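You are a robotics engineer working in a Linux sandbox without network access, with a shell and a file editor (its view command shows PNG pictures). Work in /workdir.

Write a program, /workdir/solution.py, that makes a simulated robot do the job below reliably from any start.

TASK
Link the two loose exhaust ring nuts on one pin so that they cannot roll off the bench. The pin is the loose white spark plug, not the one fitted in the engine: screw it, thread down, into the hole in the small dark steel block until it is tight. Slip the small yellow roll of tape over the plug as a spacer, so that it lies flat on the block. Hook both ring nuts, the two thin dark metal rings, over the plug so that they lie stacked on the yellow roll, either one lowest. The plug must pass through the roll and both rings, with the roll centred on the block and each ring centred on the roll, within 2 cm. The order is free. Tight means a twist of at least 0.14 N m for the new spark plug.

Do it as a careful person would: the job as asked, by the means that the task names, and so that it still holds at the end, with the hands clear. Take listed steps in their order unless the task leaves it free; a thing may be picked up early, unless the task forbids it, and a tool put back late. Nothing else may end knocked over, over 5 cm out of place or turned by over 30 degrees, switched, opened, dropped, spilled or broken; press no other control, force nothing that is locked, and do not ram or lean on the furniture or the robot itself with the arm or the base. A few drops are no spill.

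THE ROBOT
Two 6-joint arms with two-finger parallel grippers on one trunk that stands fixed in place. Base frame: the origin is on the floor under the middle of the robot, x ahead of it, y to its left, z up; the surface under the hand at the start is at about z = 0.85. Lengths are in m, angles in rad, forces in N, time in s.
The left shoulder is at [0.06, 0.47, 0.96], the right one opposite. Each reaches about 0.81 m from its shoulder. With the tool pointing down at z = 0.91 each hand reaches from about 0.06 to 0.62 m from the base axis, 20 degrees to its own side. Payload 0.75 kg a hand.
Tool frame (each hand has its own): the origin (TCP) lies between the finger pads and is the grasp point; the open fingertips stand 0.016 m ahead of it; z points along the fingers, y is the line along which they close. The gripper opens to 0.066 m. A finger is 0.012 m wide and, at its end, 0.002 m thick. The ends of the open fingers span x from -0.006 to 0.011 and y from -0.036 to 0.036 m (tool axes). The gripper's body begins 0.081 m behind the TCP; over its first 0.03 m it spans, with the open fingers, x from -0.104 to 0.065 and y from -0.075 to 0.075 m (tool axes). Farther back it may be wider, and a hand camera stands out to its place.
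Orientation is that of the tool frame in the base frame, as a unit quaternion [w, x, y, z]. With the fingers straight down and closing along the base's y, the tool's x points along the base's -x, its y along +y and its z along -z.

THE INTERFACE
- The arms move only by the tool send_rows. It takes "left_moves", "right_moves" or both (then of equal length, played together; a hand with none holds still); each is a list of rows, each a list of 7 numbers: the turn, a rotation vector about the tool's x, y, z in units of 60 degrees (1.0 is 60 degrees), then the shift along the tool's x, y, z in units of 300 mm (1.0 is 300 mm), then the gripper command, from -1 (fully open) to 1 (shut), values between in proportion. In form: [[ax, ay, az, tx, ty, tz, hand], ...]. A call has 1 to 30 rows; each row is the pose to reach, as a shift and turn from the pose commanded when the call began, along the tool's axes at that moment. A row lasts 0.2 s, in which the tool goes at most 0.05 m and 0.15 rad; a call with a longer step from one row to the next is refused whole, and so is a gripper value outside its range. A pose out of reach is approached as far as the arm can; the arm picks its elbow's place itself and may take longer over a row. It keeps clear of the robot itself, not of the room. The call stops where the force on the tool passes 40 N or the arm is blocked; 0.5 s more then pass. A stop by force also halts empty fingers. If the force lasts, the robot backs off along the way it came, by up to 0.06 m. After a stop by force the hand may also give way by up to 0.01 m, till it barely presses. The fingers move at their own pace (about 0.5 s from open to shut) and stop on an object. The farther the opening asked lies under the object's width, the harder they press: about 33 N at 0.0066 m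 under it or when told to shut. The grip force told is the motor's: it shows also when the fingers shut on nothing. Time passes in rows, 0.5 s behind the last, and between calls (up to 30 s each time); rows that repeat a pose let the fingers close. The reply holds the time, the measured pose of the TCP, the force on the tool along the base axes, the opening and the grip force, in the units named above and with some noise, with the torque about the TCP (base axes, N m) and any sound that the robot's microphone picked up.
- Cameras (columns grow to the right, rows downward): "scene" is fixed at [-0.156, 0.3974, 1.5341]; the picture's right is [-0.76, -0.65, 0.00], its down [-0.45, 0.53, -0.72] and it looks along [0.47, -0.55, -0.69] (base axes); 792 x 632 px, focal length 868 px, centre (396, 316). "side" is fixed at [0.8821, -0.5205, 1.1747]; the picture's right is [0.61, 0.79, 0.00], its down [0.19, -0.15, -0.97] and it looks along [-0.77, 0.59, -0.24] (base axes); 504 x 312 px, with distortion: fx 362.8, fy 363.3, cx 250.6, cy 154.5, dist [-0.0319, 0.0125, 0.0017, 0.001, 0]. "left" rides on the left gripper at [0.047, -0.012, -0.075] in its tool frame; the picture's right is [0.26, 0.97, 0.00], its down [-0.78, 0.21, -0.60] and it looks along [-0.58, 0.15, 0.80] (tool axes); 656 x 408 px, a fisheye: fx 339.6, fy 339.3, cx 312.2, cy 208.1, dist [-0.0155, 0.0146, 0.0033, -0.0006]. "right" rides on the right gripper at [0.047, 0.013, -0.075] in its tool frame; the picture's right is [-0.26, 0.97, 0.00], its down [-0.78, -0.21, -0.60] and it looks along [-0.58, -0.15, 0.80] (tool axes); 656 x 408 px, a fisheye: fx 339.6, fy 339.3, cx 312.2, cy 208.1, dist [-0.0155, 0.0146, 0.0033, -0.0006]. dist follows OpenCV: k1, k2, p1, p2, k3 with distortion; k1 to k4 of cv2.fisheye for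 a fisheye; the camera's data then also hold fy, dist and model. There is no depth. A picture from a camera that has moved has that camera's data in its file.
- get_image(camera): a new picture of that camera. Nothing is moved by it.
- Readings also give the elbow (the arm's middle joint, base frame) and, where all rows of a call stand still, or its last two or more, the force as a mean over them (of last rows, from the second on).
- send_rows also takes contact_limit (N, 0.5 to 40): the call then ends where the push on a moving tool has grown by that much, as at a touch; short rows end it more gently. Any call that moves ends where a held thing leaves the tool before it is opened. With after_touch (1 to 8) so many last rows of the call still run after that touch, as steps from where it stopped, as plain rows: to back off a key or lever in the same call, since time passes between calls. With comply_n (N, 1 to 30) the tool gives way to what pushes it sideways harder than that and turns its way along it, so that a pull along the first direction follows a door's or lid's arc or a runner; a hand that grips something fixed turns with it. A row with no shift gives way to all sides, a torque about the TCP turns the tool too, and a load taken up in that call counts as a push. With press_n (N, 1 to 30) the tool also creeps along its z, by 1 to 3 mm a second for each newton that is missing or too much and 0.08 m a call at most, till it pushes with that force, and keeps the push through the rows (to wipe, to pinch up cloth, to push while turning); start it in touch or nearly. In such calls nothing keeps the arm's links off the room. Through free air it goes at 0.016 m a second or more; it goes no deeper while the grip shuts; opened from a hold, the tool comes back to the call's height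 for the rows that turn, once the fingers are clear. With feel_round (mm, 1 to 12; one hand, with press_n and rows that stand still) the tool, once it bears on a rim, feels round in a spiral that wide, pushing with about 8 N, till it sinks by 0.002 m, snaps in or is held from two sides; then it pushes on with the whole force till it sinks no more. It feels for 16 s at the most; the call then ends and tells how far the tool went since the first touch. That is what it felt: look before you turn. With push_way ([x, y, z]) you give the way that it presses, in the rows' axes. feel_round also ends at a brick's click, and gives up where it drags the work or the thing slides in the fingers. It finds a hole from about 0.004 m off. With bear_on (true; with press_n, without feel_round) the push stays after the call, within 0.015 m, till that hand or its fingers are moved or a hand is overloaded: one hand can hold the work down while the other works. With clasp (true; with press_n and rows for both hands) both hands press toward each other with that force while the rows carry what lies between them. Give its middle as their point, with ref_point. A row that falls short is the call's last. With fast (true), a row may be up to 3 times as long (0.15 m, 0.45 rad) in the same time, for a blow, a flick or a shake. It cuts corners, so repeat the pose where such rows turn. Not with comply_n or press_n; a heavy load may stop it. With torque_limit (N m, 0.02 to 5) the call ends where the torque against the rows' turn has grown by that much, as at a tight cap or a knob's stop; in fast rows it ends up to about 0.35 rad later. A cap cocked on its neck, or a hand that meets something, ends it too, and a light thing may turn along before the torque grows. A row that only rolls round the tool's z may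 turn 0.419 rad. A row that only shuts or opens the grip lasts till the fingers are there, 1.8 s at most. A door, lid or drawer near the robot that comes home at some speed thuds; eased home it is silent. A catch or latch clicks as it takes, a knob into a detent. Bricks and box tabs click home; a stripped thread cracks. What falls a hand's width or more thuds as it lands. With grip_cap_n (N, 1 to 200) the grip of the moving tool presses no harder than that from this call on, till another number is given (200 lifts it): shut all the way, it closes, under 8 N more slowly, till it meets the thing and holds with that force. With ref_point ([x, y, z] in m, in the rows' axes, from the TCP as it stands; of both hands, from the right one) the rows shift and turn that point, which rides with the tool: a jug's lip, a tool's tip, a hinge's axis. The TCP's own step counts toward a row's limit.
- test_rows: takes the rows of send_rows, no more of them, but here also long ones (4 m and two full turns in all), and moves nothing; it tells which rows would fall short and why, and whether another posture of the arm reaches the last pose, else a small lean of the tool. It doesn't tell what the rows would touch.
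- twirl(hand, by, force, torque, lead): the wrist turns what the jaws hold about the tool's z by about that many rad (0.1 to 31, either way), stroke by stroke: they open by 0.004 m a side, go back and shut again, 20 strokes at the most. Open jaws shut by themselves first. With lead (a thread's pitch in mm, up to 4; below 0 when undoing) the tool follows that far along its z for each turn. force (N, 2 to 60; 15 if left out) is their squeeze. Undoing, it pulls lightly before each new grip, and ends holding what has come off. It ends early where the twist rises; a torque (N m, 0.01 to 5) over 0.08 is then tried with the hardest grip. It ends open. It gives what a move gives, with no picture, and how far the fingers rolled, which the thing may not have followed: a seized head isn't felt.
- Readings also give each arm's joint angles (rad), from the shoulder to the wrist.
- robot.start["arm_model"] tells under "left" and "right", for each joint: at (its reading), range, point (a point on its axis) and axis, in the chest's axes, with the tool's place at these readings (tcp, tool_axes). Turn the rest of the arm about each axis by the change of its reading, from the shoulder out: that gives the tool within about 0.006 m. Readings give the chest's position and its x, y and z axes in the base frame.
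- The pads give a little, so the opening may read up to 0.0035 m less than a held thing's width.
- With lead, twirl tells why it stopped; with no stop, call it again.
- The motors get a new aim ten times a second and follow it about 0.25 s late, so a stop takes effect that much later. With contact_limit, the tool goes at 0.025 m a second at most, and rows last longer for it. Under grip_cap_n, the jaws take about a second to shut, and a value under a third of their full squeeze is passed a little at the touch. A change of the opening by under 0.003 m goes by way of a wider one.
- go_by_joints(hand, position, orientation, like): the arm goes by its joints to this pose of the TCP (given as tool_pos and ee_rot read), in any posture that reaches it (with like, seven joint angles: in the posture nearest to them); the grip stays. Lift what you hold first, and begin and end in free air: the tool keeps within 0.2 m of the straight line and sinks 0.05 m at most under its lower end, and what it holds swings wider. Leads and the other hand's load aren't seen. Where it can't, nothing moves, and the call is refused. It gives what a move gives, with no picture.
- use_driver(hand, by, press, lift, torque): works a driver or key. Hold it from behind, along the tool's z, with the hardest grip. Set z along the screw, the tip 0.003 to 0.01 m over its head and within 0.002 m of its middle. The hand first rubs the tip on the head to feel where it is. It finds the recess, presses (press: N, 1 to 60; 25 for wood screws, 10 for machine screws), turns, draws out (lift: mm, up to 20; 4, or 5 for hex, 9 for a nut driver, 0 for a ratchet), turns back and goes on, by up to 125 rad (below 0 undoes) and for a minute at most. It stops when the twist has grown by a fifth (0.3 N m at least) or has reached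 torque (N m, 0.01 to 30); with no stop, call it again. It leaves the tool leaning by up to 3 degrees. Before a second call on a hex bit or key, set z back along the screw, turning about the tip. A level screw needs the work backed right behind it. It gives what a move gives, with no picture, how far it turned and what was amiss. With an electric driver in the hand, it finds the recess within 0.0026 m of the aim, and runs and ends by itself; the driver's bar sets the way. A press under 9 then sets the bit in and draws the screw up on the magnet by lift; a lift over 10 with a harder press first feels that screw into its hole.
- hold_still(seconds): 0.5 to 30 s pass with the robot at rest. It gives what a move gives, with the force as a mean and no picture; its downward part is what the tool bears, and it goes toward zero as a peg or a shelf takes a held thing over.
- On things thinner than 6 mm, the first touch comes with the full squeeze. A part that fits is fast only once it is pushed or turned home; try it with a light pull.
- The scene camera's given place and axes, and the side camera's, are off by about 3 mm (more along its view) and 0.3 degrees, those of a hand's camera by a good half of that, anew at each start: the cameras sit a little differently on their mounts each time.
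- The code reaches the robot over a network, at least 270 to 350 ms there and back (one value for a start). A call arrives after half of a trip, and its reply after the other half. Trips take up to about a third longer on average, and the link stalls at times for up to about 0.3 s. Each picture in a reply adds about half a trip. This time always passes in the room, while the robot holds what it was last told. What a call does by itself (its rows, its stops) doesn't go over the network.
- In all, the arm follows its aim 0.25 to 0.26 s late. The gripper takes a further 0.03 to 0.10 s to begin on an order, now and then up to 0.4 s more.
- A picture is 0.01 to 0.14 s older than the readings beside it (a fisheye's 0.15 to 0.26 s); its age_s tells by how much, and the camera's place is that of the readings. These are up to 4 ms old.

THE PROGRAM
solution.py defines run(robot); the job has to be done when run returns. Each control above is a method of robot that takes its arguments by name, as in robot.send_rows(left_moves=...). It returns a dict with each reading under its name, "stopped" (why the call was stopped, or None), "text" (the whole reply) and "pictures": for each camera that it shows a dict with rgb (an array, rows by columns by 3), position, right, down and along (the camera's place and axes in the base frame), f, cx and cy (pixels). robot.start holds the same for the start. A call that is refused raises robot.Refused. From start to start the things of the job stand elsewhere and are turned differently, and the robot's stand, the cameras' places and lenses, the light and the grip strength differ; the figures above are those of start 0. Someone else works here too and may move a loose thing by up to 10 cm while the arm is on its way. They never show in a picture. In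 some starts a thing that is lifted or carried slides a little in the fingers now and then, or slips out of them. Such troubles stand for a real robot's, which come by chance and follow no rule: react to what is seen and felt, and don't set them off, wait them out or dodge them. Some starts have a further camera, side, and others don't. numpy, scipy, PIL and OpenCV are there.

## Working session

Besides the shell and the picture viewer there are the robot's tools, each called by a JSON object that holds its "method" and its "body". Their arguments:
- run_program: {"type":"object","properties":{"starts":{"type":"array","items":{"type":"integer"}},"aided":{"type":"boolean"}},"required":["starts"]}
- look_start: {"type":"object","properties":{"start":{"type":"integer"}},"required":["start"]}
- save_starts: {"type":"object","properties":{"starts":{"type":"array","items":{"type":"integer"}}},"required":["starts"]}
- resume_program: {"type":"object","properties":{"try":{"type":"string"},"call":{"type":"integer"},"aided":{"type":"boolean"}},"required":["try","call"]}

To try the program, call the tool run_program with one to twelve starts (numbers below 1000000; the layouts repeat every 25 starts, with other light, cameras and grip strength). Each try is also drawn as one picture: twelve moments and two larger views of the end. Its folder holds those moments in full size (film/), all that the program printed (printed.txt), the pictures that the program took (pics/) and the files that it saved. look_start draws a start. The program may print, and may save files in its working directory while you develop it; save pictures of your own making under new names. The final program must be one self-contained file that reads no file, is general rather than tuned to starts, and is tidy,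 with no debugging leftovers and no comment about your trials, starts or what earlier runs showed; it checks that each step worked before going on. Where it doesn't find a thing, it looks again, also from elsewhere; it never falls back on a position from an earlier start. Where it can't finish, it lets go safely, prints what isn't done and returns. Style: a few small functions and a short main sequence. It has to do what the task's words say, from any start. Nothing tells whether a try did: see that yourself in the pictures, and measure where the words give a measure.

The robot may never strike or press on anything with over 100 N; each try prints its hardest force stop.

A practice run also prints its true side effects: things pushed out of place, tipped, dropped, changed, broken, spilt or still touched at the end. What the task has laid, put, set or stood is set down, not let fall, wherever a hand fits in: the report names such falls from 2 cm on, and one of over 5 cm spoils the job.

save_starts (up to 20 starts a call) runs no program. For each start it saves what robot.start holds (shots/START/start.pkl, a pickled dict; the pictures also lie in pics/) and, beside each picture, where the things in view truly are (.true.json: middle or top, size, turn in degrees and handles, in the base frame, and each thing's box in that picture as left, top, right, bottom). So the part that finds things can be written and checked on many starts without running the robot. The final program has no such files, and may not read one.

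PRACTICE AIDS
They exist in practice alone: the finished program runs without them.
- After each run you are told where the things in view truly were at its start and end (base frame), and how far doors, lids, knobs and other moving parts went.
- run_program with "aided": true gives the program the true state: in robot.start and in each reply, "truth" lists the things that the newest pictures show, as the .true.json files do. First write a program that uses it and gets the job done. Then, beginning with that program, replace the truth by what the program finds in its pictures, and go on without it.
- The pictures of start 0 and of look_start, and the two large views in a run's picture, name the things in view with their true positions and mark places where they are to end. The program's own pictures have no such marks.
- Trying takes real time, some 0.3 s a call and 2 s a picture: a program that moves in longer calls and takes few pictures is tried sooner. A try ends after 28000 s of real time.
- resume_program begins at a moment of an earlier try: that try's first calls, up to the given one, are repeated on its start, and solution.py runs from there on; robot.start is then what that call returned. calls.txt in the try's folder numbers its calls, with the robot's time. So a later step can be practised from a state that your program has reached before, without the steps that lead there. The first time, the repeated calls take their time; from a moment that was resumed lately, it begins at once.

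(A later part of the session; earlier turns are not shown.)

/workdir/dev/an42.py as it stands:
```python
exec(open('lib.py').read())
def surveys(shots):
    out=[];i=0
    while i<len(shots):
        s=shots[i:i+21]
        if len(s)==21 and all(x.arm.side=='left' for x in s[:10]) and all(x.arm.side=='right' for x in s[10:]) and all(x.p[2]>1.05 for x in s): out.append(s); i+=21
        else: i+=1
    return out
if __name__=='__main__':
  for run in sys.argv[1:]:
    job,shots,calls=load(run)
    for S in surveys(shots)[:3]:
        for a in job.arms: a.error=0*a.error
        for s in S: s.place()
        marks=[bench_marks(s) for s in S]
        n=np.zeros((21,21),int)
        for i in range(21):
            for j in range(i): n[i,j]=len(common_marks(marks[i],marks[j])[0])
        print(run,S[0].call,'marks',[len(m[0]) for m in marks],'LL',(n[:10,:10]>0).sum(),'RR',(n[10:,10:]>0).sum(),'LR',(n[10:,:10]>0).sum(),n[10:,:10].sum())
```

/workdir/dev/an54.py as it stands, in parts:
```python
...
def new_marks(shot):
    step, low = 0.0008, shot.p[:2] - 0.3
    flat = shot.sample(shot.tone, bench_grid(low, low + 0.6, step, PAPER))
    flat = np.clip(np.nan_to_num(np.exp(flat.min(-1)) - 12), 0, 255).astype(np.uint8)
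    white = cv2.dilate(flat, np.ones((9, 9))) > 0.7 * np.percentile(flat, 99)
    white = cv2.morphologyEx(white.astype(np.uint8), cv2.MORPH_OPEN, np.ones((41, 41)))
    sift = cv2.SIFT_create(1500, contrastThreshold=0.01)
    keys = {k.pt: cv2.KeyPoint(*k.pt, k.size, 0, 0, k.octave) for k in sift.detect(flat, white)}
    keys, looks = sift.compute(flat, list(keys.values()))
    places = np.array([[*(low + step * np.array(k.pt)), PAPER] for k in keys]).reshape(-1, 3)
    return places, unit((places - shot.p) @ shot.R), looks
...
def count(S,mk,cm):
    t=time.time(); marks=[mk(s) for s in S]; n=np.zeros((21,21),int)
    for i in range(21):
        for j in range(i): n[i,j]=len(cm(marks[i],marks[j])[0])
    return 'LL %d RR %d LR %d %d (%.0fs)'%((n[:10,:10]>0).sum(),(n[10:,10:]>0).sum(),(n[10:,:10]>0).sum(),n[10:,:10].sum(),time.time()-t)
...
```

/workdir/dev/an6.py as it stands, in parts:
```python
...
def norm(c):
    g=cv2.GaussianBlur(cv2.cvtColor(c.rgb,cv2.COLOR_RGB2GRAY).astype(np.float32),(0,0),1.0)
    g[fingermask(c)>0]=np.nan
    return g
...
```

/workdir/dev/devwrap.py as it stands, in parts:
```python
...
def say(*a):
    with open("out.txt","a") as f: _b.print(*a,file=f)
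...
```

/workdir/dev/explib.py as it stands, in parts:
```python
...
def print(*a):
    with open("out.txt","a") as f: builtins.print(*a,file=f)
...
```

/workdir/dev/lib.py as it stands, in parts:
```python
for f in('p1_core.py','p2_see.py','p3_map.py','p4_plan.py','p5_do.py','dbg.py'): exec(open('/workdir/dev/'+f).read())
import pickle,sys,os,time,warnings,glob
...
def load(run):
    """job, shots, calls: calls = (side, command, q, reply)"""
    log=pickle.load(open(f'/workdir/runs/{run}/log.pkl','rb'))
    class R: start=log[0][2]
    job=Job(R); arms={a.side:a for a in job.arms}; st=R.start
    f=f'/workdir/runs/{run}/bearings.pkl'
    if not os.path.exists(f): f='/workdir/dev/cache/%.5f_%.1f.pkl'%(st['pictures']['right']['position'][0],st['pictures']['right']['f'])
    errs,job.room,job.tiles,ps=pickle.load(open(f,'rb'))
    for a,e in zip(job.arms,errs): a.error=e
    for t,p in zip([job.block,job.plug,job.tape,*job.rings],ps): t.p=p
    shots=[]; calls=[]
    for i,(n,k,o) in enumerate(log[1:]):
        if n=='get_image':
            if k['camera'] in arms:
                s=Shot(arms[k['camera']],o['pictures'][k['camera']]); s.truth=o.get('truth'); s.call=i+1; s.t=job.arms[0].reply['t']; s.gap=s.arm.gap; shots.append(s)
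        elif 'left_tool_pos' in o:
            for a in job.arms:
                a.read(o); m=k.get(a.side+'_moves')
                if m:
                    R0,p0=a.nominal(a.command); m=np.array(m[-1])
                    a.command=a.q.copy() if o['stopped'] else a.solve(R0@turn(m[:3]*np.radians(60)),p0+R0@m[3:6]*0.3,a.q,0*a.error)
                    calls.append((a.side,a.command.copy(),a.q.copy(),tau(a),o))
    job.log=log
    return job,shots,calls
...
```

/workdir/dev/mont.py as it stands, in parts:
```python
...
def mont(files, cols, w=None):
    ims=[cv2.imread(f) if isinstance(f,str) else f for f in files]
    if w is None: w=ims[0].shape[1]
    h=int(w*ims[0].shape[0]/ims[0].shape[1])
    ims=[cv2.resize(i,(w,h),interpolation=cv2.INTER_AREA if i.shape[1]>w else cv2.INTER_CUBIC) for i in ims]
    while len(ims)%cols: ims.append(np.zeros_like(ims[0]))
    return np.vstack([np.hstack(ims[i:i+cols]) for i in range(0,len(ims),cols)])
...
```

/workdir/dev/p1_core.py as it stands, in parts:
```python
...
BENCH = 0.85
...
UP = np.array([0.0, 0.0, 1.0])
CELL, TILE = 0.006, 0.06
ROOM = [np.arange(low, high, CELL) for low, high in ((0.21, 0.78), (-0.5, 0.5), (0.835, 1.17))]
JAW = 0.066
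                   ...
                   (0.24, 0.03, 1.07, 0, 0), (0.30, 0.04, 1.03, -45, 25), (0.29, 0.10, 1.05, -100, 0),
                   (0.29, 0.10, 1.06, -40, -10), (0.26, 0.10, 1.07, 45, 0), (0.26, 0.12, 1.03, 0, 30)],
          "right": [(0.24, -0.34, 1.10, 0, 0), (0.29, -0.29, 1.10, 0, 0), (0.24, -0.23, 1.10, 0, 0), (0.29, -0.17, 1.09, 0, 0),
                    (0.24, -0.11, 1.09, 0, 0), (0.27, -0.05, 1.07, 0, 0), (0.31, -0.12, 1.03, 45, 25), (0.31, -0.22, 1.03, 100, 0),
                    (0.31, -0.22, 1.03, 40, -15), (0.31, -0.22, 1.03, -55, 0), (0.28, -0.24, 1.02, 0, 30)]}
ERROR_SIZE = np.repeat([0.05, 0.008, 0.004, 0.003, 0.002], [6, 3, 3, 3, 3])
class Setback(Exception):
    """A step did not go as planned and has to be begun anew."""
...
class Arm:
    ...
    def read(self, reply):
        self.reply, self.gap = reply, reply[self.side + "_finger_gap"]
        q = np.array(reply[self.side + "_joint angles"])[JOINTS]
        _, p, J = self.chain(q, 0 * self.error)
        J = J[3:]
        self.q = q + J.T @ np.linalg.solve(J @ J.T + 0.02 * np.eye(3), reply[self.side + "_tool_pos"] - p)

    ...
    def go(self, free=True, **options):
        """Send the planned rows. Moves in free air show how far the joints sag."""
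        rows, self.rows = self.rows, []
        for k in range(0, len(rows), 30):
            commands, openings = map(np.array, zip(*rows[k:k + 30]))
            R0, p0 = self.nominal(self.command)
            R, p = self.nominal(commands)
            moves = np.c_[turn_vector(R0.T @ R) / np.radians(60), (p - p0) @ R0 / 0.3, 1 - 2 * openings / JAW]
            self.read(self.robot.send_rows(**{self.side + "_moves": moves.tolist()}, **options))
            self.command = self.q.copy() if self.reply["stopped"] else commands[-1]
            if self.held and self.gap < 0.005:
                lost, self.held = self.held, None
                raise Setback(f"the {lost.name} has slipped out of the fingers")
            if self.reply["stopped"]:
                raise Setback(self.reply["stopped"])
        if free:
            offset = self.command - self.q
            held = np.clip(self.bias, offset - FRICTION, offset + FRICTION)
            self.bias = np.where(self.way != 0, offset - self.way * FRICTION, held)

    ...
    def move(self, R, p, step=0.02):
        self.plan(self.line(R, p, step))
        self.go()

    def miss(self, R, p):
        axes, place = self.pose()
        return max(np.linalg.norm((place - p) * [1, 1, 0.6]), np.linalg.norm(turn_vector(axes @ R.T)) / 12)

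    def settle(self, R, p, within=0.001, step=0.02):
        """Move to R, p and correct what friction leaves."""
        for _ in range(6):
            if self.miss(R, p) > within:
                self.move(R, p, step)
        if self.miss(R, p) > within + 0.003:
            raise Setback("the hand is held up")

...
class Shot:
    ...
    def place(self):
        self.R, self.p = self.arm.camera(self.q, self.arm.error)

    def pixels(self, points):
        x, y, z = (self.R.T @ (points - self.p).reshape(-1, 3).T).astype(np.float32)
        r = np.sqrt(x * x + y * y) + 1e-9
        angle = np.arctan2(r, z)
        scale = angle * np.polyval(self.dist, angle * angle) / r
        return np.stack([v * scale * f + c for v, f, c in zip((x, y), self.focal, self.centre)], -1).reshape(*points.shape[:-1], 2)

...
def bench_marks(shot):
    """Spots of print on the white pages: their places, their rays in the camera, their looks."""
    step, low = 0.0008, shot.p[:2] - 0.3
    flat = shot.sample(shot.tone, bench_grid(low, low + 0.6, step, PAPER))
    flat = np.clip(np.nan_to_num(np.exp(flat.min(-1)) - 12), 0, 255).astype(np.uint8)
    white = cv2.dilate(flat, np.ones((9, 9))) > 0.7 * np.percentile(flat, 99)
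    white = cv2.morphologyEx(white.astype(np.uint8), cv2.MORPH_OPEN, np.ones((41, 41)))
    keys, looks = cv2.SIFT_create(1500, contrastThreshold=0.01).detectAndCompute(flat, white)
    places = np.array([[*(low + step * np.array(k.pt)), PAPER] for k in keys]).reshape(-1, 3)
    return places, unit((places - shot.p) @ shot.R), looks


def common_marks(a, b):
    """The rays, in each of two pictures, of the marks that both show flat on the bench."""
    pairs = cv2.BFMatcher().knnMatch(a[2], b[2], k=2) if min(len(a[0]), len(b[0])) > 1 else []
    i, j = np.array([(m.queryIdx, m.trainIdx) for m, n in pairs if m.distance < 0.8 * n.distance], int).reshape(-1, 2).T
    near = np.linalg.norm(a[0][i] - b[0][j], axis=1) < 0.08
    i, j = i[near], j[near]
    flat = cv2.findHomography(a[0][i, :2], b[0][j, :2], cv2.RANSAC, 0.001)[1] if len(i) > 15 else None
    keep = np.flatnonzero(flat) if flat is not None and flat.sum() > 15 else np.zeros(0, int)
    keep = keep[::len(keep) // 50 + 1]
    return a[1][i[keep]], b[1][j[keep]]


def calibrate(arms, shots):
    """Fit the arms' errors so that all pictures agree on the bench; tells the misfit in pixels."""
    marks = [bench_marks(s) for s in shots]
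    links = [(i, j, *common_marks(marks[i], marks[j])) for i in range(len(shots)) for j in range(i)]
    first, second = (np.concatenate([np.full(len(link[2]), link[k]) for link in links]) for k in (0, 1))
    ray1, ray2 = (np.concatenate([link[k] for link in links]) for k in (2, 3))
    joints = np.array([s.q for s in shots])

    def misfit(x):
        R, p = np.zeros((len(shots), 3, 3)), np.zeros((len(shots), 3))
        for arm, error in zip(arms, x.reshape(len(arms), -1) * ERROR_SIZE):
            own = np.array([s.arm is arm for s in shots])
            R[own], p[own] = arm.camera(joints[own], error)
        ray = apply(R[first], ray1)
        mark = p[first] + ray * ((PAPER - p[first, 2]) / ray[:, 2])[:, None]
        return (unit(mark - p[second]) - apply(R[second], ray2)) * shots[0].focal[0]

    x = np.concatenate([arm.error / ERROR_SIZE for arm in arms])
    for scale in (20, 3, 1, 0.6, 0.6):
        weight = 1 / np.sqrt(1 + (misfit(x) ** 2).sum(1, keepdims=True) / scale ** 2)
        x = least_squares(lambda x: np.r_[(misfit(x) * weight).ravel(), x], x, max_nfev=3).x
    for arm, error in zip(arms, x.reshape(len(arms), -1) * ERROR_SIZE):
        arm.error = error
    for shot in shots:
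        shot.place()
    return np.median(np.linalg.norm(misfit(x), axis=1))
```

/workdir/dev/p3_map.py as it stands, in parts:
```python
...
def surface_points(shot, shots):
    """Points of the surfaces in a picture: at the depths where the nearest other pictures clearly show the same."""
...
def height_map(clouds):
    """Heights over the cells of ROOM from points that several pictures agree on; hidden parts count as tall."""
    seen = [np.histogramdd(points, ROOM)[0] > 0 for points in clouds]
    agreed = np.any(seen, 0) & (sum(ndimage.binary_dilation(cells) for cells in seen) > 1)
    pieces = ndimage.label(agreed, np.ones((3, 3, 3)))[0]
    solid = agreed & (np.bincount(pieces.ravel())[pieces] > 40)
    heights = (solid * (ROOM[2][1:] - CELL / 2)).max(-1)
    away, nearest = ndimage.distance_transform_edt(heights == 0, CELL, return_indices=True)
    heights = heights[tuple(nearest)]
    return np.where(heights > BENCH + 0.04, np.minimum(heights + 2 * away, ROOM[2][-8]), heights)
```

```bash
cd /workdir/dev; cat an56.py; cat an44.py; python3 - <<'E'
import json,glob,numpy as np
rows=[]
for s in range(25):
    T={}
    for f in glob.glob(f'/workdir/shots/{s}/pics/*.true.json'):
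        d=json.load(open(f)); d=d if isinstance(d,list) else d.get('things',d)
        for t in d:
            if t['name'] in('new spark plug','spark plug stand','insulating tape','exhaust ring nut'): T[(t['name'],tuple(t['centre']))]=1
    print(s,[(k[0].split()[-1],k[1][:2]) for k in sorted(T)])
E
```

```text
exec(open('lib.py').read())
np.set_printoptions(precision=2)
for run,b in (('019_start6',3),('019_start20',1),('019_start0',2),('018_start0',''),('018_start3','')):
    job,shots,calls=load(run)
    f=f'/workdir/runs/{run}/bearings{b}.pkl'
    if os.path.exists(f):
        for a,e in zip(job.arms,pickle.load(open(f,'rb'))[0]): a.error=e
    for s in shots: s.place()
    for s1,s2 in zip(shots,shots[1:]):
        if s2.call-s1.call!=2 or s1.p[2]>1.1 or s1.arm is not s2.arm: continue
        c=tr(s2.truth,'new spark plug')
        if not c or abs(c[0][2]-0.894)>0.002: continue
        c=c[0]; R,p,sc=fit(PLUG,[s1,s2],np.eye(3),np.r_[c[:2],SEAT],(0.004,0.004,0))
        if sc<0.38 or np.linalg.norm(s1.p-p)>0.25 or np.linalg.norm(s2.p-p)>0.25: continue
        on=[t['name'][-4:] for t in s2.truth if t['name'] in('insulating tape','exhaust ring nut') and np.linalg.norm((t['centre']-c)[:2])<0.02]
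        row=[]
        for sh,z in ((TAPE,0.022),(RING,0.041),(RING,0.049),(RING,0.057)):
            g=np.r_[p[:2],BENCH+z]
            f1=fit(sh,[s1,s2],np.eye(3),g,(0.003,0.003,0.0005)); row+=['%.2f(%.0f,%.0f)'%(f1[2],np.linalg.norm((f1[1]-g)[:2])*1e3,(f1[1]-g)[2]*1e3)]
        print(run,s1.call,len(on),'gap %.3f'%s2.gap,'plug %.2f'%sc,row)
exec(open('lib.py').read())
run=sys.argv[1]; a0,a1=int(sys.argv[2]),int(sys.argv[3]); st=int(sys.argv[4]) if len(sys.argv)>4 else 1
job,shots,calls=load(run)
arms={a.side:a for a in job.arms}
for i,(n,k,o) in enumerate(job.log):
    if a0<=i<=a1 and n!='get_image' and (i-a0)%st==0:
        side='left' if k.get('left_moves') else 'right'; a=arms[side]; a.read(o); R,p=a.pose()
        T={t['name']:t for t in o.get('truth',[])}; b=T.get('spark plug stand'); g=T.get('new spark plug')
        tip=p+0.012*R[:,2]
        print(i,len(k[side+'_moves']),'t',o['t'],tip,describe([R]),'gap',a.gap,'tz',o[side+'_wrist_torque'][2],'blk',b and (b['centre'],b['yaw'],b.get('tilt')),'plug',g and (g['centre'],g['yaw'],g.get('tilt')))
0 [('nut', (0.316, 0.14)), ('nut', (0.328, 0.097)), ('tape', (0.445, -0.203)), ('plug', (0.34, -0.15)), ('stand', (0.428, -0.013))]
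1 [('nut', (0.316, 0.24)), ('nut', (0.328, 0.197)), ('tape', (0.453, -0.11)), ('plug', (0.34, -0.05)), ('stand', (0.302, 0.045))]
2 [('nut', (0.34, 0.064)), ('nut', (0.366, 0.14)), ('tape', (0.511, -0.258)), ('plug', (0.39, -0.15)), ('stand', (0.346, -0.046))]
3 [('nut', (0.279, -0.037)), ('nut', (0.316, 0.04)), ('tape', (0.527, -0.27)), ('plug', (0.34, -0.25)), ('stand', (0.335, -0.14))]
4 [('nut', (0.286, -0.033)), ('nut', (0.316, 0.04)), ('tape', (0.534, -0.261)), ('plug', (0.34, -0.25)), ('stand', (0.343, -0.132))]
5 [('nut', (0.28, 0.069)), ('nut', (0.316, 0.14)), ('tape', (0.434, -0.145)), ('plug', (0.34, -0.15)), ('stand', (0.292, -0.032))]
6 [('nut', (0.331, 0.123)), ('nut', (0.333, 0.059)), ('tape', (0.603, -0.099)), ('plug', (0.39, -0.15)), ('stand', (0.365, -0.052))]
7 [('nut', (0.29, -0.024)), ('nut', (0.375, -0.051)), ('tape', (0.58, -0.272)), ('plug', (0.34, -0.25)), ('stand', (0.354, -0.159))]
8 [('nut', (0.349, 0.063)), ('nut', (0.366, 0.14)), ('tape', (0.519, -0.093)), ('plug', (0.39, -0.15)), ('stand', (0.408, -0.035))]
9 [('nut', (0.286, 0.105)), ('nut', (0.317, 0.19)), ('tape', (0.485, -0.025)), ('plug', (0.34, -0.1)), ('stand', (0.346, -0.005))]
10 [('nut', (0.316, 0.14)), ('nut', (0.328, 0.097)), ('tape', (0.464, -0.001)), ('plug', (0.34, -0.15)), ('stand', (0.362, -0.031))]
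11 [('nut', (0.316, 0.14)), ('nut', (0.328, 0.097)), ('tape', (0.488, -0.1)), ('plug', (0.34, -0.15)), ('stand', (0.296, -0.029))]
12 [('nut', (0.305, 0.061)), ('nut', (0.316, 0.14)), ('tape', (0.458, -0.275)), ('plug', (0.34, -0.15)), ('stand', (0.333, -0.052))]
13 [('nut', (0.316, 0.04)), ('nut', (0.328, -0.003)), ('tape', (0.503, -0.304)), ('plug', (0.34, -0.25)), ('stand', (0.329, -0.114))]
14 [('nut', (0.316, 0.24)), ('nut', (0.328, 0.197)), ('tape', (0.345, -0.13)), ('plug', (0.34, -0.05)), ('stand', (0.355, 0.068))]
15 [('nut', (0.316, 0.04)), ('nut', (0.328, -0.003)), ('tape', (0.455, -0.162)), ('plug', (0.34, -0.25)), ('stand', (0.334, -0.137))]
16 [('nut', (0.289, 0.05)), ('nut', (0.295, 0.127)), ('tape', (0.426, -0.214)), ('plug', (0.34, -0.15)), ('stand', (0.421, -0.026))]
17 [('nut', (0.283, 0.059)), ('nut', (0.298, 0.137)), ('tape', (0.452, -0.212)), ('plug', (0.34, -0.15)), ('stand', (0.322, -0.047))]
18 [('nut', (0.288, 0.064)), ('nut', (0.299, 0.131)), ('tape', (0.475, -0.262)), ('plug', (0.34, -0.15)), ('stand', (0.372, -0.023))]
19 [('nut', (0.366, 0.14)), ('nut', (0.378, 0.097)), ('tape', (0.62, -0.18)), ('plug', (0.39, -0.15)), ('stand', (0.442, -0.034))]
20 [('nut', (0.366, 0.19)), ('nut', (0.378, 0.147)), ('tape', (0.506, -0.221)), ('plug', (0.39, -0.1)), ('stand', (0.454, -0.002))]
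21 [('nut', (0.402, 0.121)), ('nut', (0.416, 0.19)), ('tape', (0.659, -0.111)), ('plug', (0.44, -0.1)), ('stand', (0.423, 0.024))]
22 [('nut', (0.282, 0.053)), ('nut', (0.292, 0.138)), ('tape', (0.478, -0.073)), ('plug', (0.34, -0.15)), ('stand', (0.364, -0.051))]
23 [('nut', (0.416, 0.14)), ('nut', (0.428, 0.097)), ('tape', (0.512, -0.275)), ('plug', (0.44, -0.15)), ('stand', (0.431, -0.064))]
24 [('nut', (0.395, 0.069)), ('nut', (0.416, 0.14)), ('tape', (0.614, -0.242)), ('plug', (0.44, -0.15)), ('stand', (0.436, -0.062))]
```

```bash
cd /workdir/dev; python3 - <<'E'
import re
s=open('p1_core.py').read()
def rep(a,b):
    global s
    assert s.count(a)==1,a
    s=s.replace(a,b)
rep("CELL, TILE = 0.006, 0.06\n","CELL = 0.006\n")
rep("(0.29, 0.10, 1.06, -40, -10), (0.26, 0.10, 1.07, 45, 0), (0.26, 0.12, 1.03, 0, 30)],",
    "(0.29, -0.02, 1.04, -70, 10), (0.29, 0.10, 1.06, -40, -10), (0.26, 0.10, 1.07, 45, 0), (0.26, 0.12, 1.03, 0, 30)],")
rep("""(0.24, -0.11, 1.09, 0, 0), (0.27, -0.05, 1.07, 0, 0), (0.31, -0.12, 1.03, 45, 25), (0.31, -0.22, 1.03, 100, 0),
                    (0.31, -0.22, 1.03, 40, -15), (0.31, -0.22, 1.03, -55, 0), (0.28, -0.24, 1.02, 0, 30)]}""",
"""(0.24, -0.11, 1.09, 0, 0), (0.27, -0.05, 1.07, 0, 0), (0.29, 0.0, 1.05, 75, 10), (0.31, -0.12, 1.03, 45, 25),
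                    (0.31, -0.22, 1.03, 100, 0), (0.31, -0.22, 1.03, 40, -15), (0.31, -0.22, 1.03, -55, 0), (0.28, -0.24, 1.02, 0, 30)]}""")
rep("""            if self.held and self.gap < 0.005:
                lost, self.held = self.held, None
                raise Setback(f"the {lost.name} has slipped out of the fingers")
""","""            if self.held and self.gap < self.held_gap - 0.004:
                name, self.held_gap, self.held = self.held.name, self.gap, self.held if self.gap > 0.005 else None
                raise Setback(f"the {name} has slipped {'in' if self.held else 'out of'} the fingers")
""")
rep("""        \"\"\"Move to R, p and correct what friction leaves.\"\"\"
        for _ in range(6):
            if self.miss(R, p) > within:
                self.move(R, p, step)
""","""        \"\"\"Move to R, p and correct what friction leaves, unless the hand already bears on something.\"\"\"
        for tried in range(6):
            if self.miss(R, p) > within and (not tried or self.reply[self.side + "_wrist_force"][2] < 18):
                self.move(R, p, step)
""")
rep("""    keys, looks = cv2.SIFT_create(1500, contrastThreshold=0.01).detectAndCompute(flat, white)
""","""    sift = cv2.SIFT_create(1500, contrastThreshold=0.01)
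    unturned = {k.pt: cv2.KeyPoint(*k.pt, k.size, 0, 0, k.octave) for k in sift.detect(flat, white)}
    keys, looks = sift.compute(flat, list(unturned.values()))
""")
rep("""    pairs = cv2.BFMatcher().knnMatch(a[2], b[2], k=2) if min(len(a[0]), len(b[0])) > 1 else []
    i, j = np.array([(m.queryIdx, m.trainIdx) for m, n in pairs if m.distance < 0.8 * n.distance], int).reshape(-1, 2).T
    near = np.linalg.norm(a[0][i] - b[0][j], axis=1) < 0.08
    i, j = i[near], j[near]
""","""    near = (np.linalg.norm(a[0][:, None] - b[0], axis=-1) < 0.08).astype(np.uint8)
    pairs = [pair for pair in cv2.BFMatcher().knnMatch(a[2], b[2], 2, near) if len(pair) == 2] if near.any() else []
    i, j = np.array([(m.queryIdx, m.trainIdx) for m, n in pairs if m.distance < 0.8 * n.distance], int).reshape(-1, 2).T
""")
rep("""so that all pictures agree on the bench; tells the misfit in pixels.""","""so that all pictures agree on the bench.""")
rep("""    first, second = (np""","""    if sum(shots[i].arm is not shots[j].arm and len(rays) > 0 for i, j, rays, _ in links) < 3:
        raise Setback("the two hands' pictures have too little in common")
    first, second = (np""")
rep("""    for arm, error in zip(arms, x.reshape(len(arms), -1) * ERROR_SIZE):
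        arm.error = error
""","""    say("calibrated", np.median(np.linalg.norm(misfit(x), axis=1)), "cross", sum(shots[i].arm is not shots[j].arm and len(rays) > 0 for i, j, rays, _ in links))
    if np.median(np.linalg.norm(misfit(x), axis=1)) > 1:
        raise Setback("the pictures of the bench don't agree")
    for arm, error in zip(arms, x.reshape(len(arms), -1) * ERROR_SIZE):
        arm.error = error
""")
rep("""        shot.place()
    return np.median(np.linalg.norm(misfit(x), axis=1))
""","""        shot.place()
""")
open('p1_core.py','w').write(s)
E
python3 -c "
import pickle
d=pickle.load(open('/workdir/dev/pts_015_start0.pkl','rb')); print([len(x) for x in d],[getattr(x[0],'shape',type(x[0])) for x in d])"; grep -l pts_ an*.py
```

```text
[21, 5] [(8722, 3), (3,)]
an21.py
an22.py
an26.py
an28.py
```

```bash
cd /workdir/dev; sed -i 's/errs,job.room,job.tiles,ps=/errs,job.room,job.places,ps=/' lib.py; cat > an57.py <<'E'
exec(open('lib.py').read())
exec(open('an42.py').read().split("if __name__")[0].split("\n",1)[1])
for run in sys.argv[1:]:
    job,shots,calls=load(run); S=surveys(shots)[0]
    for a in job.arms: a.error=0*a.error
    for s in S: s.place()
    t=time.time(); calibrate(job.arms,S); t1=time.time()
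    c=[surface_points(s,S) for s in S]
    print(run,t1-t,time.time()-t1)
    pickle.dump((c,[a.error for a in job.arms]),open(f'hm/{run}.pkl','wb'))
E
(python3 an57.py 015_start0 015_start12 015_start14 > o1.txt 2>&1 &) ; python3 an57.py 015_start20 015_start6 015_start9; sleep 10; cat o1.txt
```

```text
calibrated 0.39554853915545657 cross 30
015_start20 10.767754793167114 10.178324460983276
calibrated 0.4495206728139842 cross 17
015_start6 8.875822305679321 12.75118613243103
calibrated 0.38297914962892826 cross 48
015_start9 14.791434288024902 10.074849367141724
calibrated 0.41347940508639736 cross 20
015_start0 10.109865188598633 11.103761434555054
calibrated 0.4022878222049374 cross 40
015_start12 10.86466932296753 12.850256443023682
calibrated 0.429013920564291 cross 42
015_start14 11.434190034866333 11.96003007888794
```

```bash
cd /workdir/dev; python3 - <<'E'
s=open('p3_map.py').read()
i=s.index("    away, nearest")
s=s[:i]+'''    away, nearest = ndimage.distance_transform_edt(heights == 0, CELL, return_indices=True)
    hidden = (heights[tuple(nearest)] > BENCH + 0.04) | (np.maximum.accumulate(heights) > 0) & (away > 0.025)
    return np.minimum(heights[tuple(nearest)] + 2 * away * hidden, ROOM[2][-8]), away < 0.025


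def open_places(heights, seen):
    """A fine grid of the places on the bench where a small loose thing can be."""
    bulky = ndimage.binary_opening(heights > BENCH + 0.04, np.ones((7, 7)))
    bare = seen & ~ndimage.binary_dilation(bulky, iterations=3) & (ndimage.median_filter(heights, 9) > BENCH - 0.003)
    return (np.argwhere(np.kron(bare, np.ones((2, 2)))) + 0.5) * CELL / 2 + [ROOM[0][0], ROOM[1][0]]
'''
open('p3_map.py','w').write(s)
E
cat > an58.py <<'E'
exec(open('lib.py').read())
ims=[]
fp=[(0.3879,0.2371),(0.3474,0.3865),(0.305,0.3412),(0.4505,0.3818),(0.6038,-0.1515),(0.33,0.39),(0.31,0.43)]
for f in sorted(glob.glob('hm/*.pkl')):
    h,seen=height_map(pickle.load(open(f,'rb'))[0]); P=open_places(h,seen); print(len(P))
    im=cv2.applyColorMap((np.clip((h-0.83)/0.3,0,1)**0.6*255).astype(np.uint8),cv2.COLORMAP_TURBO)
    im=cv2.resize(im,None,fx=4,fy=4,interpolation=cv2.INTER_NEAREST)
    for x,y in P: im[int((x-0.21)/CELL*4),int((y+0.5)/CELL*4)]=255
    for x,y in fp: cv2.circle(im,(int((y+0.5)/CELL*4),int((x-0.21)/CELL*4)),4,(255,0,255),1)
    log=pickle.load(open('/workdir/runs/'+f[3:-4]+'/log.pkl','rb'))
    T={}
    for n,k,o in log[:46]:
        for t in o.get('truth',[]): T[(t['name'],round(t['centre'][1],2))]=t
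    for t in T.values():
        if t['name'] in('new spark plug','spark plug stand','insulating tape','exhaust ring nut'):
            x,y=t['centre'][:2]; cv2.circle(im,(int((y+0.5)/CELL*4),int((x-0.21)/CELL*4)),3,(0,0,0),-1)
    ims.append(im[::-1,::-1].copy())
cv2.imwrite('/tmp/a.png',mont(ims,2))
E
python3 an58.py
```

```text
29360
29176
32204
29832
26816
30980
```

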